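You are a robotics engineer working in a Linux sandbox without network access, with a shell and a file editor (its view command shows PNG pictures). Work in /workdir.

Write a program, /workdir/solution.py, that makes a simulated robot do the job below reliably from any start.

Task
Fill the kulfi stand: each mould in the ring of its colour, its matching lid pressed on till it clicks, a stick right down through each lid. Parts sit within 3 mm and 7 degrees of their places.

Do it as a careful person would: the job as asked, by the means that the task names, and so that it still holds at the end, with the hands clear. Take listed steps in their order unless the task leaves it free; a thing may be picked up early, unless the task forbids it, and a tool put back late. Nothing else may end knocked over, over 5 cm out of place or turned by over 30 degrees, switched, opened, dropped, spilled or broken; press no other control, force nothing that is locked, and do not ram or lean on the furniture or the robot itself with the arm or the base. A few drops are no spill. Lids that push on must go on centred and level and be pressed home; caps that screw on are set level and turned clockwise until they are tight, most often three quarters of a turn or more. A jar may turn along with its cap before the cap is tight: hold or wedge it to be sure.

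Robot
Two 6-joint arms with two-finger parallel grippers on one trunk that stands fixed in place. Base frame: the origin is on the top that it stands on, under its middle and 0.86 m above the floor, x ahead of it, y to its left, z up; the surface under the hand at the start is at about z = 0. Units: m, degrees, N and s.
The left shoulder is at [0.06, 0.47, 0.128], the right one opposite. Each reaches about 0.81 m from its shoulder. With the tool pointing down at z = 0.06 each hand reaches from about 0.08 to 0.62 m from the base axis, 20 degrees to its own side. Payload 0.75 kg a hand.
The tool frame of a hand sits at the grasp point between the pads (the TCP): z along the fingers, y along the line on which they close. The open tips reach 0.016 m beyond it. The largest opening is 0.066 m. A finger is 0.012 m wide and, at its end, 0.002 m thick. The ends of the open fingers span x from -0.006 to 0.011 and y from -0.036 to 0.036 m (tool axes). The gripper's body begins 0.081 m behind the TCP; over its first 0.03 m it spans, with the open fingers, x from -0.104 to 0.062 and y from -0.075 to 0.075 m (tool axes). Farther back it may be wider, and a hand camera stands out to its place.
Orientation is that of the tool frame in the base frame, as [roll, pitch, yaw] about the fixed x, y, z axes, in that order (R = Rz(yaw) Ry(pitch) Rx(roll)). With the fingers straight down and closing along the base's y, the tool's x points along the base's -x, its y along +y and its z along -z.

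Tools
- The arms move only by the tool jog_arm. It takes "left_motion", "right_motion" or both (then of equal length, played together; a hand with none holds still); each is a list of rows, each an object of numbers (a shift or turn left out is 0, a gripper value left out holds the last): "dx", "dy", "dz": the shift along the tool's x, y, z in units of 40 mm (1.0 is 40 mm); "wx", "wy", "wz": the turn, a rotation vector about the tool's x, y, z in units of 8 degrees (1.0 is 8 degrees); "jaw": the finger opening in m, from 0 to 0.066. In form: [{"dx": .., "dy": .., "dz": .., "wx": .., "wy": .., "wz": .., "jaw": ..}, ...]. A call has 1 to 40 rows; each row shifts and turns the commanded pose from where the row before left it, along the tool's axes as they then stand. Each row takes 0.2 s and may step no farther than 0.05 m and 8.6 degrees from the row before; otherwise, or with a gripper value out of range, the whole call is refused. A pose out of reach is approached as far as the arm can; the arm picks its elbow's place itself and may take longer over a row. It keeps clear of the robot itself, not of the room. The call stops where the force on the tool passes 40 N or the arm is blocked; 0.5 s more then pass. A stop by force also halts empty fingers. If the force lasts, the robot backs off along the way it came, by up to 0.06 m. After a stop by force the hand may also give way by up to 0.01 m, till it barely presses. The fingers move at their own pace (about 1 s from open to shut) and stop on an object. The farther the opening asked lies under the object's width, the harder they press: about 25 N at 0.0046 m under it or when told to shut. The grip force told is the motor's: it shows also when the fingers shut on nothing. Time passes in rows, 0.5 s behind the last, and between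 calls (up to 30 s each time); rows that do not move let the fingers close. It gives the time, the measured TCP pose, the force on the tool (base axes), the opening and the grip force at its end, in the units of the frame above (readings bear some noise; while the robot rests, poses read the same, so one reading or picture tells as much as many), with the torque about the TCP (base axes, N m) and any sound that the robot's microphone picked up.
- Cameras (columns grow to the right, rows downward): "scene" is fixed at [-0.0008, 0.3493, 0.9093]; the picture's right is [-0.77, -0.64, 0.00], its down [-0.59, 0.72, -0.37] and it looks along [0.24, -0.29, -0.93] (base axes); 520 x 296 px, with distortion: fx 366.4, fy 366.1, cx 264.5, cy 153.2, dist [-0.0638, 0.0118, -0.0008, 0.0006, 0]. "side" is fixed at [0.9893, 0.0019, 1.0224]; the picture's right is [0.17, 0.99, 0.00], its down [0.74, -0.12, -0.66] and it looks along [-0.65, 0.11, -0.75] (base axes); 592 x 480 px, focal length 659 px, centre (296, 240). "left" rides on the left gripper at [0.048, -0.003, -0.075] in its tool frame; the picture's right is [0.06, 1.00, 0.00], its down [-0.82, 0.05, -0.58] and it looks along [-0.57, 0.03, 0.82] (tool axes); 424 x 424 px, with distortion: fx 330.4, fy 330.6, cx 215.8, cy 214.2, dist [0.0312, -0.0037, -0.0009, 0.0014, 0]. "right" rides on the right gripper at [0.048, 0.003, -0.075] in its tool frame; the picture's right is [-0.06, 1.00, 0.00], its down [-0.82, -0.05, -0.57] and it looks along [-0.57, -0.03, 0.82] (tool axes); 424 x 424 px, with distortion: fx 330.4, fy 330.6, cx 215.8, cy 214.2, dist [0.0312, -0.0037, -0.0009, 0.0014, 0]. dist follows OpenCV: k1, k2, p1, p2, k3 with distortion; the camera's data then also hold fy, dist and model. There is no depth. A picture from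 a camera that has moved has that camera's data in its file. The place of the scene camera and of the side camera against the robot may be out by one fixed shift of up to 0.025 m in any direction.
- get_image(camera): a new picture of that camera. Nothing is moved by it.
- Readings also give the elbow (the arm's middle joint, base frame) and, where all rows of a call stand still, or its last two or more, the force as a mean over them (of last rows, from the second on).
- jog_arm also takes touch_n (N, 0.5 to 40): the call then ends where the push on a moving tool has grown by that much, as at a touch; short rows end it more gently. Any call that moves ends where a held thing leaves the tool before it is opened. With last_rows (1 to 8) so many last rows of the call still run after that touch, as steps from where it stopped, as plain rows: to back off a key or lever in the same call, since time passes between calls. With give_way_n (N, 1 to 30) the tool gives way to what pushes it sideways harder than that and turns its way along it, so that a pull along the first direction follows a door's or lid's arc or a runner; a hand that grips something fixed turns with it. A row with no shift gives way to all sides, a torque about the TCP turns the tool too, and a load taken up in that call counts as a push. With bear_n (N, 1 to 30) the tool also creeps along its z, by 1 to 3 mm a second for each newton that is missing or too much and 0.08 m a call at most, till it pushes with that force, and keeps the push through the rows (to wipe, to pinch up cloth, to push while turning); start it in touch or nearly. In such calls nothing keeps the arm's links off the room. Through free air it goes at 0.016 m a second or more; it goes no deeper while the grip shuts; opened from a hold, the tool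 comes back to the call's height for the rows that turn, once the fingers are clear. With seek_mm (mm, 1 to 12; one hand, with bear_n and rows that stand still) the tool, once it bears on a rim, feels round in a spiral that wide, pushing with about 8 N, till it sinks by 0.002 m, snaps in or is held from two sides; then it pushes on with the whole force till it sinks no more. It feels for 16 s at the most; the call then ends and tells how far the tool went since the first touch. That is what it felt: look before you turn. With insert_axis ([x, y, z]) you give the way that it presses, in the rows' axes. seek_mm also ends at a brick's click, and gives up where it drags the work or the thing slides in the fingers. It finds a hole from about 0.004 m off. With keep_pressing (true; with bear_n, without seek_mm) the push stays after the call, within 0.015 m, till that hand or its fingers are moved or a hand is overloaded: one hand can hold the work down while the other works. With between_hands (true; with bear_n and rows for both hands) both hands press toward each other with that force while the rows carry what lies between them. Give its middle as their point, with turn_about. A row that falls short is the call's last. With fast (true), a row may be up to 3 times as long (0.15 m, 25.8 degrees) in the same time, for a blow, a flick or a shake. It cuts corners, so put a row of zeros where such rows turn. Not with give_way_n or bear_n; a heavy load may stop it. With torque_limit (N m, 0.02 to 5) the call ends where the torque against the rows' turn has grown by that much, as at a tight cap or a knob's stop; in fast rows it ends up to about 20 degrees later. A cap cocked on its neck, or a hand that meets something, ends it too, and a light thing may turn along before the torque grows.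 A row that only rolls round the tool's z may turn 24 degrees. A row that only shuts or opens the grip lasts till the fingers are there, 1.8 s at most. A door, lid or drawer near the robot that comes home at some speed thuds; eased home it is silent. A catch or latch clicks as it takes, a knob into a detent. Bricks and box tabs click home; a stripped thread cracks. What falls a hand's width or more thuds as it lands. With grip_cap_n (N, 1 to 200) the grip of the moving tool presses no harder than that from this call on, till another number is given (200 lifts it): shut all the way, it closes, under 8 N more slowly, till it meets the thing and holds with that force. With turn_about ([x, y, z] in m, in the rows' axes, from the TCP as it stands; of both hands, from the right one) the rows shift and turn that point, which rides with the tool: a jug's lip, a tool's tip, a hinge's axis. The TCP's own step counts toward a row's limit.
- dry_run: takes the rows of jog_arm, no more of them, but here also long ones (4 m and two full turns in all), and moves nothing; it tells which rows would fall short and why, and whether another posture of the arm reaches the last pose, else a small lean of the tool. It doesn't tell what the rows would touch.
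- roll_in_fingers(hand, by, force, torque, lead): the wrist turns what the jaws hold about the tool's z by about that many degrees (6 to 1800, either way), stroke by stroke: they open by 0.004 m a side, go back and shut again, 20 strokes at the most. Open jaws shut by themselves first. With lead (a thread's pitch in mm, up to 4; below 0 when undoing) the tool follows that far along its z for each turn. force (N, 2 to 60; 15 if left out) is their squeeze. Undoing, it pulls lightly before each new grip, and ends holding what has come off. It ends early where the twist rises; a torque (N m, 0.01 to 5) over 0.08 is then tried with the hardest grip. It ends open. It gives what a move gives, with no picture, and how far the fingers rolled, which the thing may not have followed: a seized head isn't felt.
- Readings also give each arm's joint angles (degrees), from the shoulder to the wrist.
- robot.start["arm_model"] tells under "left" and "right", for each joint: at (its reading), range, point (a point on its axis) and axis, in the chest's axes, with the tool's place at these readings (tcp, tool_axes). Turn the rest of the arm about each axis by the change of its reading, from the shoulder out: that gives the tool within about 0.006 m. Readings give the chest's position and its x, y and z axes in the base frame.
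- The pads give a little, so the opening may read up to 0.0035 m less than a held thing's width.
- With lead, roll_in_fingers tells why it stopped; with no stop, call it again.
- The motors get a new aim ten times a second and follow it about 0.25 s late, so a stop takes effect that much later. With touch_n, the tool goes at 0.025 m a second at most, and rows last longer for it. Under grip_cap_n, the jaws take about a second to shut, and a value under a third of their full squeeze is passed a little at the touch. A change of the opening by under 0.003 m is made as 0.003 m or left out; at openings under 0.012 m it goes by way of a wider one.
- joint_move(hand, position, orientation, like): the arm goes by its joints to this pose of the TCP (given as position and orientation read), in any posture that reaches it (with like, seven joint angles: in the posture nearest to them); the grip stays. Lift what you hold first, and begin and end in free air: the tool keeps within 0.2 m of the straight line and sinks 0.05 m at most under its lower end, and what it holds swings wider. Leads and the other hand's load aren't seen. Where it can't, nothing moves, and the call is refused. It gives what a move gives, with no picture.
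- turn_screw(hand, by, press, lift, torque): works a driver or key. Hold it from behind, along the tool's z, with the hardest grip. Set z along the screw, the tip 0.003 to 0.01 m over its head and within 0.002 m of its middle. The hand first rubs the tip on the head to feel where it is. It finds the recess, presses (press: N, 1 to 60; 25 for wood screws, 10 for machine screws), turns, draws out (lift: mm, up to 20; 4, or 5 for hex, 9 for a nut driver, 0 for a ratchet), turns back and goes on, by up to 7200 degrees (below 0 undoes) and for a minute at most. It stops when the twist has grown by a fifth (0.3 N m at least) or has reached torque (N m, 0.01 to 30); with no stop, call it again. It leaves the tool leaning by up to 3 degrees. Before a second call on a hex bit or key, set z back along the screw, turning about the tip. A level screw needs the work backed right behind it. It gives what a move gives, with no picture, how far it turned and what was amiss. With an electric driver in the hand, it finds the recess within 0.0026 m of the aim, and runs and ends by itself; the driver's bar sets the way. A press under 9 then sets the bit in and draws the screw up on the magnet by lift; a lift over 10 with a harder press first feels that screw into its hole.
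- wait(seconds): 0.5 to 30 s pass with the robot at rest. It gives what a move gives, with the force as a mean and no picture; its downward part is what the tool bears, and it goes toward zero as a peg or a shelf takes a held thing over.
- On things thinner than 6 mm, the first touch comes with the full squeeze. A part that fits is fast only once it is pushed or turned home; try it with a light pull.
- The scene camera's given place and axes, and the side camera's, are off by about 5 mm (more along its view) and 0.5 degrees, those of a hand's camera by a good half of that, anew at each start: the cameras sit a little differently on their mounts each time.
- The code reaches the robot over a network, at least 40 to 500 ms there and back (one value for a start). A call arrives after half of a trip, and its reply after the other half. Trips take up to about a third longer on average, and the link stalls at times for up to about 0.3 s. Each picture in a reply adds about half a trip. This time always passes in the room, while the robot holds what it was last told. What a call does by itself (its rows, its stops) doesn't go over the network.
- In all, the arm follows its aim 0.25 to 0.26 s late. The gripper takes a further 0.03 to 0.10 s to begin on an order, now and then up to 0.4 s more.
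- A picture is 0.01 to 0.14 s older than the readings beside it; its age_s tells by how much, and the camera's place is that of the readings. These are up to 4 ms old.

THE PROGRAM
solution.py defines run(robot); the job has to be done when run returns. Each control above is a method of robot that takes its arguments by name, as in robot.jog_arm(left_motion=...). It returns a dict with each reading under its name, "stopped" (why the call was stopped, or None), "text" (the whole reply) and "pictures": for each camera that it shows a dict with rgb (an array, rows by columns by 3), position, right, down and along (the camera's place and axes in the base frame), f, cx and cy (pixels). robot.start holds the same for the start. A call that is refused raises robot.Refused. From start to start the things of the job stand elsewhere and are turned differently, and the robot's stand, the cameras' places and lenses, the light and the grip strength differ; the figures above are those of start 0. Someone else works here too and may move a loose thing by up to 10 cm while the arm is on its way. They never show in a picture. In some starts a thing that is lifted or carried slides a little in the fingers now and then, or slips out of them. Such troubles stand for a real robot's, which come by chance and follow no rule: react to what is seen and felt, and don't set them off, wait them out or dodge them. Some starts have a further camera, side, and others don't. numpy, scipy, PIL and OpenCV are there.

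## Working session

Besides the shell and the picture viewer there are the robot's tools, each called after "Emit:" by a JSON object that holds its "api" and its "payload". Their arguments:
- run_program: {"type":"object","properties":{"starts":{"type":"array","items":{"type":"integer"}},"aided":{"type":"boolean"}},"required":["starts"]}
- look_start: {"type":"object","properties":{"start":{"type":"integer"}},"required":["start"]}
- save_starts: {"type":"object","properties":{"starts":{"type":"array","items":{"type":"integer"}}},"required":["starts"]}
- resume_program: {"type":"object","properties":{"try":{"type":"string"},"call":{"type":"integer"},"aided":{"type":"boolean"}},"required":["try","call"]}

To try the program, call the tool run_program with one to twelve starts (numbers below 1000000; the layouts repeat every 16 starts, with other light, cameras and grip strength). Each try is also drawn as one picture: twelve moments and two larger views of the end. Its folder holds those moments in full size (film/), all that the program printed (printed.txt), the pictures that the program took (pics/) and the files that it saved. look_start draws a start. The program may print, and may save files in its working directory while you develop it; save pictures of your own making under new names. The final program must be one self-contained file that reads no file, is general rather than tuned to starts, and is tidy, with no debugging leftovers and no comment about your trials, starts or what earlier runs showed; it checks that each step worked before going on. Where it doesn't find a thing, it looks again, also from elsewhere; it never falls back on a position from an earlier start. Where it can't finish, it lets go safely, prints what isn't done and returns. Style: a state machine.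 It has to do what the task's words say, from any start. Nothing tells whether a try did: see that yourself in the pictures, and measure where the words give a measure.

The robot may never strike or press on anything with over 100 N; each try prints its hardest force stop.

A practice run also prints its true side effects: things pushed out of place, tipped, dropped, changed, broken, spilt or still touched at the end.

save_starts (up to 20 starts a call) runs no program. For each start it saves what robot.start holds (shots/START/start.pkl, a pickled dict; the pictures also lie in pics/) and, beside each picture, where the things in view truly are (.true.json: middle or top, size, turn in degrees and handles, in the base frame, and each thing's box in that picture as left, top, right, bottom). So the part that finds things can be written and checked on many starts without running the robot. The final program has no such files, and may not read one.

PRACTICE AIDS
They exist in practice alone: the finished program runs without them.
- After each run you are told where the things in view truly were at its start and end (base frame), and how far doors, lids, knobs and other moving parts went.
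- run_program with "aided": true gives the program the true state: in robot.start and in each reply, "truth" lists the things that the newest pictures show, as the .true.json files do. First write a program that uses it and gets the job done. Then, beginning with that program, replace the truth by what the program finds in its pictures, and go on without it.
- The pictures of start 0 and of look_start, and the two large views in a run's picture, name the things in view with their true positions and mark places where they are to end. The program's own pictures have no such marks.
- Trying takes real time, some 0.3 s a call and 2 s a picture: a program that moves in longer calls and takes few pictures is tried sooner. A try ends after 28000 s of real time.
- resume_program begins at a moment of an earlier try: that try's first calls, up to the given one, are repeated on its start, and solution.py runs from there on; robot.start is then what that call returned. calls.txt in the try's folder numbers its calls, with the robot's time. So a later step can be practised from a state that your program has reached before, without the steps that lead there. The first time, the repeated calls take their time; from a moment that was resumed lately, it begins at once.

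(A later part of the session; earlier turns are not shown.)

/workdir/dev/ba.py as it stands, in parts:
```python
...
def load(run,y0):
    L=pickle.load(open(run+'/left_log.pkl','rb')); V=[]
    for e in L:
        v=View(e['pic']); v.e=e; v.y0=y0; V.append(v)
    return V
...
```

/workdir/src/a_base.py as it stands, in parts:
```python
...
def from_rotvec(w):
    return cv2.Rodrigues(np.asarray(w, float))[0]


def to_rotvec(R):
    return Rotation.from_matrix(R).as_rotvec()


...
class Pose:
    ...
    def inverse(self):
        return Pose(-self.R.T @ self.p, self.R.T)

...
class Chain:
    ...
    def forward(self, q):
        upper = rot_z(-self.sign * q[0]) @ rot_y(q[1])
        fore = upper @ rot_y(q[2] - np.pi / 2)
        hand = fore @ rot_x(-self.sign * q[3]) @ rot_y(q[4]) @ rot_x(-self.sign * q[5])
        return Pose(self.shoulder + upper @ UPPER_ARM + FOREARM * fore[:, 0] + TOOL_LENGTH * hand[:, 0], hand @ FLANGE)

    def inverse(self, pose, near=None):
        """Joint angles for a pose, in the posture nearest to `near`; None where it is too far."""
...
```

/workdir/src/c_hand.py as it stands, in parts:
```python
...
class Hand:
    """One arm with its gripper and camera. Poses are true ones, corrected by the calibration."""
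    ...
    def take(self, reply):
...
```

View /tmp/g.png

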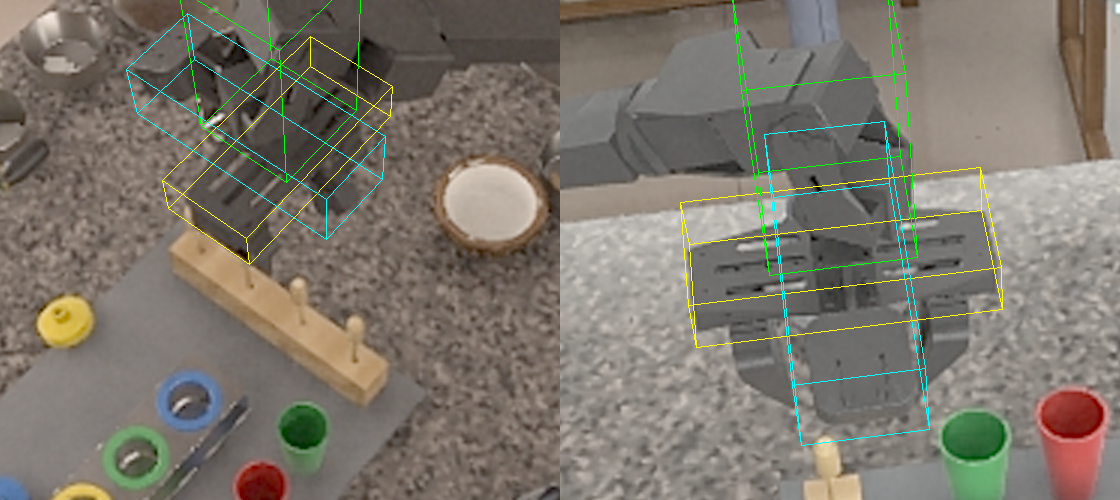

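```bash
cd /workdir && python3 - <<'E'
import sys; sys.path.insert(0,'dev')
from exp import *
for run,sel in(('006_start12',lambda i:i<22 or i%8==0),('007_start10',lambda i:i<16 or i%25==0)):
    log=pickle.load(open(f'runs/{run}/log.pkl','rb'))
    class R: start=log[0][2]
    H=Hand(R,'left'); cmd=H.chain.forward(H.joints)
    for i,(n,k,r) in enumerate(log[1:],1):
        if n!='jog_arm' or 'left_motion' not in k: continue
        for row in k['left_motion']:
            cmd=cmd@Pose(np.array([row.get(a,0) for a in('dx','dy','dz')])*.04,from_rotvec(np.radians([8*row.get(a,0) for a in('wx','wy','wz')])))
        H.take(r); q=H.chain.inverse(cmd,H.joints); P=H.pose
        if sel(i): print(i,len(k['left_motion']),np.degrees(H.joints).round(),'lead',np.degrees(q-H.joints),'base',(cmd.p-P.p)*1000,np.degrees(to_rotvec(cmd.R@P.R.T)),'F',H.force)
print(log[5][2]['text'])
E
```

```text
2 15 [52. -6. 97. -1. 89. 52.] lead [-0.21  0.18  0.15  0.54 -0.15 -0.37] base [-0.4  -0.65 -1.87] [-0.19  0.55 -0.15] F [-0.3 -0.7  1.5]
4 21 [ 51.  10.  87. -12.  95. -39.] lead [-0.28  0.04 -0.25  0.54  0.07 -0.49] base [ 0.31 -0.46  0.56] [-0.43  0.46 -0.12] F [-1.4  2.6 -0.3]
6 18 [  41.    8.   86.   -2.   86. -118.] lead [-0.42 -1.37 -0.13  0.65 -0.22 -0.46] base [ 0.01  0.83 10.13] [-1.6  -0.86 -0.01] F [ 0.2 -0.8 -1.7]
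8 26 [ 44. -22. 126.   0.  57.  -5.] lead [-0.18 -0.54  0.27  0.88 -0.21 -0.56] base [-1.76 -0.58  1.44] [-0.83  0.12 -0.13] F [ 2.1 -2.4  0.7]
10 28 [ 41.  -2. 101.  11.  73. 119.] lead [-0.22  0.1  -0.36  0.72  0.08 -0.22] base [ 0.57 -1.74  1.78] [-0.65  0.28  0.11] F [-2.9  1.6 -0.3]
12 10 [ 60.   2. 102. -12.  76.  94.] lead [-0.04  0.03  0.06  0.43  0.08 -0.48] base [-1.34 -0.05 -0.76] [ 0.02  0.49 -0.31] F [ 0.2 -0.7  1.7]
14 16 [ 55. -14. 116.  -2.  77.  27.] lead [-0.19 -1.06  0.48  0.73  0.18 -0.44] base [-3.37  2.1   2.63] [-0.72  0.36 -0.09] F [ 2.  -3.9 -0.5]
16 7 [ 55.  -7. 128.  -2.  59.  27.] lead [-0.1  -0.06  0.3   1.06  0.26 -0.83] base [-3.74  0.73 -1.12] [-0.1   1.03 -0.18] F [-0.4 -0.2  1.8]
17 1 [ 55.  -7. 128.  -1.  59.  26.] lead [ 0.22 -0.38  0.25  0.67  0.22  0.12] base [-3.69 -0.13  0.68] [-0.25  0.52  0.24] F [ 1.  -1.3  1.4]
18 1 [ 55.  -7. 128.  -1.  59.  26.] lead [ 0.13 -0.4   0.25  0.88  0.15 -0.19] base [-3.69 -0.43  0.78] [-0.43  0.62  0.14] F [ 0.6 -0.4  1.2]
19 7 [ 55. -14. 116.  -2.  78.  27.] lead [-0.11 -1.2  -0.21  0.73 -0.09 -0.25] base [-1.42 -1.33  6.85] [-1.62 -0.26  0.01] F [ 1.1 -0.8 -2.3]
21 12 [56. 20. 75. -2. 86. 57.] lead [-0.19 -0.2  -0.13  0.69 -0.12 -0.05] base [-0.32 -1.11  2.18] [-0.75  0.31  0.18] F [-3.1  4.5 -0.6]
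24 1 [56. 21. 80. -2. 80. 57.] lead [-0.24 -0.8  -0.21  0.55 -0.04 -0.35] base [ 0.58 -0.75  7.43] [-1.17 -0.15 -0.01] F [-0.4  0.7 -1.5]
32 6 [56. 20. 83. -2. 75. 57.] lead [-0.09 -0.04  0.08  0.63  0.08 -0.17] base [-1.55 -0.27 -0.16] [-0.25  0.57  0.07] F [ 0.2 -0.7  2.1]
40 1 [56. 23. 86. -2. 71. 57.] lead [ 0.16  0.44  0.16  0.47  0.06 -0.15] base [-3.07 -0.43 -4.31] [ 0.3   0.74 -0.15] F [-0.9  1.1  6.4]
48 6 [ 25.  14. 107.  -2.  60.   7.] lead [-0.04  0.23  0.77  0.48 -0.82 -0.4 ] base [-2.5  -0.16 -5.02] [-0.31  0.35 -0.13] F [ 1.2 -1.1  1.5]
56 9 [25.  7. 95. -1. 78.  7.] lead [-0.14 -1.38 -0.03  0.16  0.04 -0.33] base [-0.52  0.68  9.57] [-0.72 -1.17 -0.15] F [ 0.9 -0.6 -3.2]
64 1 [55. 22. 81. -2. 79. 57.] lead [-0.34 -1.46  0.85  0.74 -0.28 -0.35] base [-1.49  2.44  7.16] [-1.14  0.1   0.14] F [ 4.2 -5.6  3. ]
72 1 [56. 22. 81. -2. 78. 57.] lead [-0.26 -1.26  1.07  0.85 -0.9  -0.24] base [-1.64  0.98  4.5 ] [-1.36  0.07  0.18] F [ 3.5 -3.7  2.3]
80 1 [55. 20. 83. -2. 74. 57.] lead [-0.12  0.92  1.28  0.95 -0.84 -0.28] base [ -3.79   1.62 -14.  ] [0.61 1.53 0.06] F [ 0.7  0.2 18.4]
88 5 [55. 20. 74. -3. 85. 57.] lead [-0.17 -1.9   0.14  0.53 -0.43 -0.46] base [-0.82  0.4  14.54] [-2.06 -0.81 -0.28] F [ 0.2 -1.5 -3.1]
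96 1 [65. 35. 62. -1. 74. -4.] lead [-0.25 -1.19  0.45  1.02 -0.67 -0.18] base [-0.59 -1.16  9.25] [-1.7   0.28  0.18] F [-0.7 -0.1  0. ]
104 1 [58. 16. 72. -8. 86. 50.] lead [-0.38 -2.02  0.93  1.03 -0.5  -0.56] base [-2.87  3.55 10.68] [-1.8   0.01 -0.27] F [ 4.2 -4.9  2.2]
112 1 [58. 15. 75. -8. 84. 50.] lead [-0.32 -1.44  0.44  0.74 -0.4  -0.25] base [-1.25  1.9   8.82] [-1.53 -0.12  0.01] F [ 3.8 -4.5  1.4]
120 1 [58. 15. 79. -8. 79. 51.] lead [-0.41 -1.14  0.72  0.71 -0.32 -0.62] base [-0.86  3.    4.81] [-0.89  0.19 -0.19] F [ 1.5 -2.3  1.2]
128 1 [58. 15. 83. -8. 75. 51.] lead [-0.29 -0.57  0.58  0.75 -0.3  -0.51] base [-1.2   1.49  1.11] [-0.56  0.46 -0.14] F [ 0.7 -1.   1. ]
136 1 [58. 16. 86. -9. 71. 52.] lead [-0.36 -0.56  0.77  0.89 -0.49 -0.84] base [-1.27  1.78 -0.  ] [-0.55  0.58 -0.34] F [-0.1  1.4  1.6]
144 1 [58. 16. 88. -9. 67. 52.] lead [-0.19  0.04  1.75  0.9  -0.83 -0.5 ] base [ -4.34   4.15 -10.01] [ 0.43  1.25 -0.17] F [-1.5  0.7 12.9]
1 4 [ 37. -14. 106.  -0.  88.  35.] lead [ 0.27  0.11  0.51  0.05 -0.22  0.14] base [-1.68 -0.66 -3.22] [ 0.2   0.35 -0.13] F [0.6 0.  2.2]
2 4 [ 36.  -6. 104.  -0.  82.  34.] lead [-0.22 -0.02 -0.15  0.07 -0.58  0.04] base [ 2.73 -0.75  0.87] [-0.5  -0.56  0.28] F [-3.2  1.4 -1.3]
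3 4 [ 37.  -6. 107.  -0.  78.  34.] lead [-0.29  0.08  0.81  0.13 -0.54  0.06] base [-0.72  1.98 -4.58] [0.1  0.35 0.37] F [ 0.2 -0.7  2.7]
4 2 [ 37.  -6. 108.  -0.  78.  34.] lead [-0.31 -0.06  0.59  0.1  -0.41  0.05] base [-0.24  1.88 -2.68] [-0.01  0.16  0.37] F [ 0.1 -1.2  1.3]
5 2 [ 37.  -6. 108.  -0.  78.  34.] lead [-0.32 -0.    0.49  0.1  -0.36  0.03] base [ 0.06  1.74 -2.48] [-0.01  0.16  0.37] F [ 0.3 -0.9  1.7]
6 2 [ 36.  -6. 108.  -0.  78.  35.] lead [-0.24  0.12  0.33  0.13 -0.11 -0.09] base [-0.32  1.31 -2.38] [0.1  0.35 0.17] F [-0.5 -0.6  1.5]
7 2 [ 36.  -6. 108.  -0.  78.  34.] lead [-0.12  0.08  0.34  0.08 -0.16  0.04] base [-0.54  0.9  -2.18] [0.09 0.25 0.17] F [ 0.9 -0.5  2.2]
8 2 [ 36.  -6. 108.  -0.  78.  35.] lead [-0.19  0.19  0.32  0.16 -0.3  -0.15] base [ 0.06  0.6  -2.68] [-0.01  0.26  0.07] F [ 1.2 -0.3  2.6]
9 2 [ 36.  -6. 108.  -0.  77.  35.] lead [-0.14  0.27  0.46  0.11 -0.25 -0.09] base [-0.64  1.   -3.88] [0.2  0.45 0.07] F [ 0.3 -0.2  2.1]
10 3 [ 37. -13. 106.  -0.  87.  35.] lead [ 0.03 -0.94 -0.2   0.13  0.04 -0.11] base [-1.11  0.09  5.8 ] [-0.77 -0.81 -0.13] F [ 0.4  0.7 -2.7]
11 4 [ 37.  -6. 104.  -0.  82.  34.] lead [-0.28  0.11 -0.27  0.15 -0.65 -0.02] base [ 3.43 -1.25  0.77] [-0.6  -0.56  0.28] F [-3.3  1.8 -2. ]
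12 4 [ 36.  -6. 108.  -0.  78.  34.] lead [-0.23  0.31  0.42  0.13 -0.38  0.05] base [ 0.18  0.88 -3.88] [0.1  0.35 0.31] F [ 0.3 -0.3  2. ]
13 2 [ 36.  -6. 108.  -0.  78.  34.] lead [-0.2  -0.06  0.51  0.17 -0.62  0.09] base [ 0.13  0.56 -2.28] [-0.23 -0.04  0.32] F [-1.4  0.6  1. ]
14 2 [ 36.  -6. 108.   0.  78.  34.] lead [-0.05  0.    0.32  0.07 -0.13  0.06] base [-0.79  0.64 -1.68] [0.06 0.2  0.13] F [ 1.6 -0.8  1.7]
15 2 [ 36.  -6. 108.   0.  78.  34.] lead [ 0.02 -0.03  0.07  0.09  0.02  0.06] base [-0.59 -0.08 -0.18] [-0.03  0.1   0.05] F [ 1.3 -2.   1.4]
25 2 [ 36.  -6. 108.  -0.  77.  35.] lead [ 0.09  0.04  0.11  0.14 -0.15 -0.17] base [-0.58 -0.82 -0.78] [-0.11  0.08 -0.24] F [0.  0.  0.9]
50 2 [ 18. -15. 117.   0.  78. -10.] lead [-0.3   0.28  0.18 -0.07 -0.16 -0.2 ] base [ 0.41  1.59 -2.25] [0.15 0.27 0.08] F [ 1.1 -1.2  2.1]
75 4 [ 40.  -3. 105.  -0.  79.  33.] lead [-0.26  0.32  0.53  0.19 -0.42 -0.12] base [-0.01  1.1  -4.61] [0.13 0.45 0.17] F [-0.3 -0.4  1.9]
100 3 [ 35. -15. 107.  -0.  88.  -4.] lead [ 0.09 -0.65 -0.27  0.15 -0.12 -0.06] base [-0.28 -0.97  4.63] [-0.73 -0.76 -0.15] F [ 0.9 -0.6 -2.3]
125 2 [ 28. -18. 121.  -2.  67.  10.] lead [-0.    0.19  0.59 -0.   -0.51  0.11] base [-0.76  0.41 -4.05] [0.11 0.25 0.1 ] F [1.1 0.1 1.5]
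150 2 [ 25. -12. 115.  -0.  78.  -3.] lead [-0.14  0.07  0.38 -0.   -0.43  0.03] base [ 0.13  0.75 -2.29] [0.01 0.01 0.18] F [-0.1  0.6 -0.1]
clock: 6.3
left_position: [0.3197, 0.278, 0.1701]
left_orientation: [179.8, -0.2, 177.9]
left_ft_force: [0.3, -0.9, 1.7]
left_ft_torque: [0.06, 0.11, 0.02]
left_finger_gap: 0.0659
left_gripper_force: 0.1
left_joint angles: [36.5, -5.5, 0.0, 107.5, 0.0, 78.3, 34.4]
left_elbow: [0.084, 0.4519, 0.4321]
right_position: [0.3971, -0.4713, 0.297]
right_orientation: [-180.0, -0.8, -180.0]
right_ft_force: [0.1, 0.4, 0.3]
right_ft_torque: [-0.04, 0.05, -0.02]
right_finger_gap: 0.0659
right_gripper_force: 0.0
right_joint angles: [-0.2, -2.3, 0.0, 79.5, 0.0, 103.7, -0.2]
right_elbow: [0.1081, -0.47, 0.43]
left joints allow a turn about the tool's z of: [210.0, -140.0]
chest position: [0.0001, -0.0001, 0.1281]
chest axes: [[1.0, 0.0, 0.0], [0.0, 1.0, 0.0], [0.0, 0.0, 1.0]]
```

```bash
cd /workdir && python3 - <<'E'
import sys,glob; sys.path.insert(0,'dev')
from exp import *
for i in range(16):
    s=pickle.load(open(f'shots/{i}/start.pkl','rb')); print(i,s['left_position'],s['left_orientation'],s['left_joint angles'],s['right_position'],s['right_orientation'],s['left_ft_force'])
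for run in('006_start12','007_start10'):
    log=pickle.load(open(f'runs/{run}/log.pkl','rb'))
    class R: start=log[0][2]
    H=Hand(R,'left'); cmd=c0=H.chain.forward(H.joints); D=[]
    print(run,R.start['left_position'],R.start['left_orientation'])
    for i,(n,k,r) in enumerate(log[1:],1):
        if n!='jog_arm' or 'left_motion' not in k: continue
        for row in k['left_motion']:
            cmd=cmd@Pose(np.array([row.get(a,0) for a in('dx','dy','dz')])*.04,from_rotvec(np.radians([8*row.get(a,0) for a in('wx','wy','wz')])))
        H.take(r)
        if abs(H.force[2])<4 and len(k['left_motion'])>3: D.append((c0.inverse()@cmd,H.joints))
    def f(x):
        c=Pose(c0.p+x[:3]/1000,from_rotvec(np.radians(x[3:]))@c0.R)
        return np.concatenate([np.degrees(H.chain.inverse(c@d,q)-q)/[.25,.5,.4,.15,.3,.15] for d,q in D])
    r=least_squares(f,np.zeros(6)); c=Pose(c0.p+r.x[:3]/1000,from_rotvec(np.radians(r.x[3:]))@c0.R)
    print(r.x,c.p*1000,Rotation.from_matrix(c.R).as_euler('xyz',degrees=True),(r.fun.reshape(-1,6)*[.25,.5,.4,.15,.3,.15]).std(0),(r.fun.reshape(-1,6)*[.25,.5,.4,.15,.3,.15]).mean(0))
E
```

```text
0 [0.3546, 0.3531, 0.302] [179.8, -0.6, -180.0] [21.6, -6.1, 0.0, 82.8, 0.0, 104.0, 21.6] [0.2891, -0.0017, 0.228] [-179.2, -0.4, -179.7] [-0.1, -0.1, 0.1]
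1 [0.3019, 0.2892, 0.3105] [179.6, -0.6, 179.9] [36.7, -8.5, 0.0, 83.7, 0.1, 105.6, 36.6] [0.2884, -0.0166, 0.2281] [-179.2, -0.4, -179.7] [-0.5, -1.2, -0.3]
2 [0.3171, 0.3704, 0.268] [179.8, -0.7, 180.0] [21.1, -14.9, 0.0, 98.3, 0.1, 97.4, 21.1] [0.2886, -0.0113, 0.2281] [-179.1, -0.4, -179.8] [0.1, -0.2, -0.2]
3 [0.342, 0.3207, 0.2937] [179.7, -0.7, 179.9] [27.9, -6.0, 0.0, 84.3, 0.1, 102.5, 27.7] [0.2875, -0.0277, 0.2286] [-179.1, -0.4, -179.7] [0.7, 1.1, 0.4]
4 [0.3282, 0.3013, 0.2835] [179.5, -0.6, 179.9] [32.2, -6.7, 0.0, 87.1, -0.1, 100.5, 32.0] [0.3955, -0.4691, 0.2032] [179.9, -0.8, 180.0] [0.8, -0.6, 0.0]
5 [0.3017, 0.2903, 0.323] [179.5, -0.6, 179.9] [36.6, -8.0, 0.0, 80.6, 0.0, 108.1, 36.5] [0.3955, -0.471, 0.2032] [-179.8, -0.8, 179.9] [0.0, -0.2, -0.3]
6 [0.3196, 0.3748, 0.3328] [179.7, -0.7, -180.0] [20.2, -12.0, 0.0, 82.8, 0.0, 110.0, 20.1] [0.2887, -0.0115, 0.2276] [-179.1, -0.5, -179.8] [0.0, -0.2, -0.2]
7 [0.3649, 0.3071, 0.2856] [179.6, -0.6, 179.9] [28.2, -1.1, 0.0, 80.3, 0.0, 101.6, 28.0] [0.2883, -0.0162, 0.228] [-179.1, -0.4, -179.7] [-0.2, 0.4, 0.7]
8 [0.3199, 0.3344, 0.2962] [179.6, -0.6, 179.9] [27.6, -10.8, 0.0, 88.9, -0.1, 102.7, 27.5] [0.2888, -0.0041, 0.2306] [-179.6, -0.2, -179.8] [-0.5, -0.6, 0.9]
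9 [0.3432, 0.3821, 0.2516] [179.7, -0.7, -180.0] [17.3, -11.3, 0.0, 97.9, 0.0, 94.1, 17.3] [0.3953, -0.4707, 0.2036] [-179.9, -0.8, -179.9] [0.1, 0.7, 0.3]
10 [0.272, 0.3595, 0.3022] [179.6, -0.5, -180.0] [27.6, -20.6, 0.0, 96.7, 0.0, 104.6, 27.5] [0.397, -0.4713, 0.2969] [-180.0, -0.8, -180.0] [0.2, -1.1, 0.5]
11 [0.3262, 0.3251, 0.2979] [179.7, -0.8, 179.9] [28.5, -8.8, 0.0, 86.5, 0.1, 103.2, 28.4] [0.2865, -0.0371, 0.258] [-179.1, -0.5, -179.8] [-0.1, -1.0, 0.5]
12 [0.3667, 0.4449, 0.2619] [179.9, -0.8, 179.9] [4.7, -9.0, 0.0, 93.6, 0.0, 96.2, 4.6] [0.2891, -0.0084, 0.2275] [-179.1, -0.5, -179.8] [-0.6, 0.0, 0.2]
13 [0.3061, 0.396, 0.31] [179.9, -0.6, -180.0] [16.7, -17.0, 0.0, 92.1, 0.1, 105.6, 16.6] [0.3953, -0.4706, 0.2032] [-179.9, -0.8, -179.8] [0.0, -0.2, 0.3]
14 [0.3466, 0.2328, 0.2303] [179.5, -0.6, 179.8] [39.6, 3.0, 0.0, 86.0, 0.1, 91.9, 39.4] [0.3447, -0.0746, 0.2285] [-179.3, -0.5, -179.7] [0.0, -0.5, 0.6]
15 [0.3477, 0.3985, 0.29] [179.7, -0.8, 179.9] [14.0, -10.4, 0.0, 89.6, -0.1, 101.6, 13.9] [0.3955, -0.4697, 0.2037] [-180.0, -0.8, 179.9] [0.0, -0.5, -0.2]
006_start12 [0.3667, 0.4449, 0.2619] [179.9, -0.8, 179.9]
[ 0.31 -0.88  1.61  0.5  -0.46  0.04] [367.01 444.02 263.51] [179.4   -0.34 179.95] [0.17 0.8  0.41 0.22 0.28 0.2 ] [ 0.   -0.48 -0.02 -0.01 -0.14 -0.02]
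007_start10 [0.272, 0.3595, 0.3022] [179.6, -0.5, -180.0]
[-1.24  0.13  2.41 -0.06 -0.2  -0.17] [270.76 359.63 304.61] [179.66  -0.3  179.83] [0.2  0.28 0.51 0.11 0.2  0.2 ] [-0.   -0.19 -0.07 -0.   -0.05 -0.01]
```

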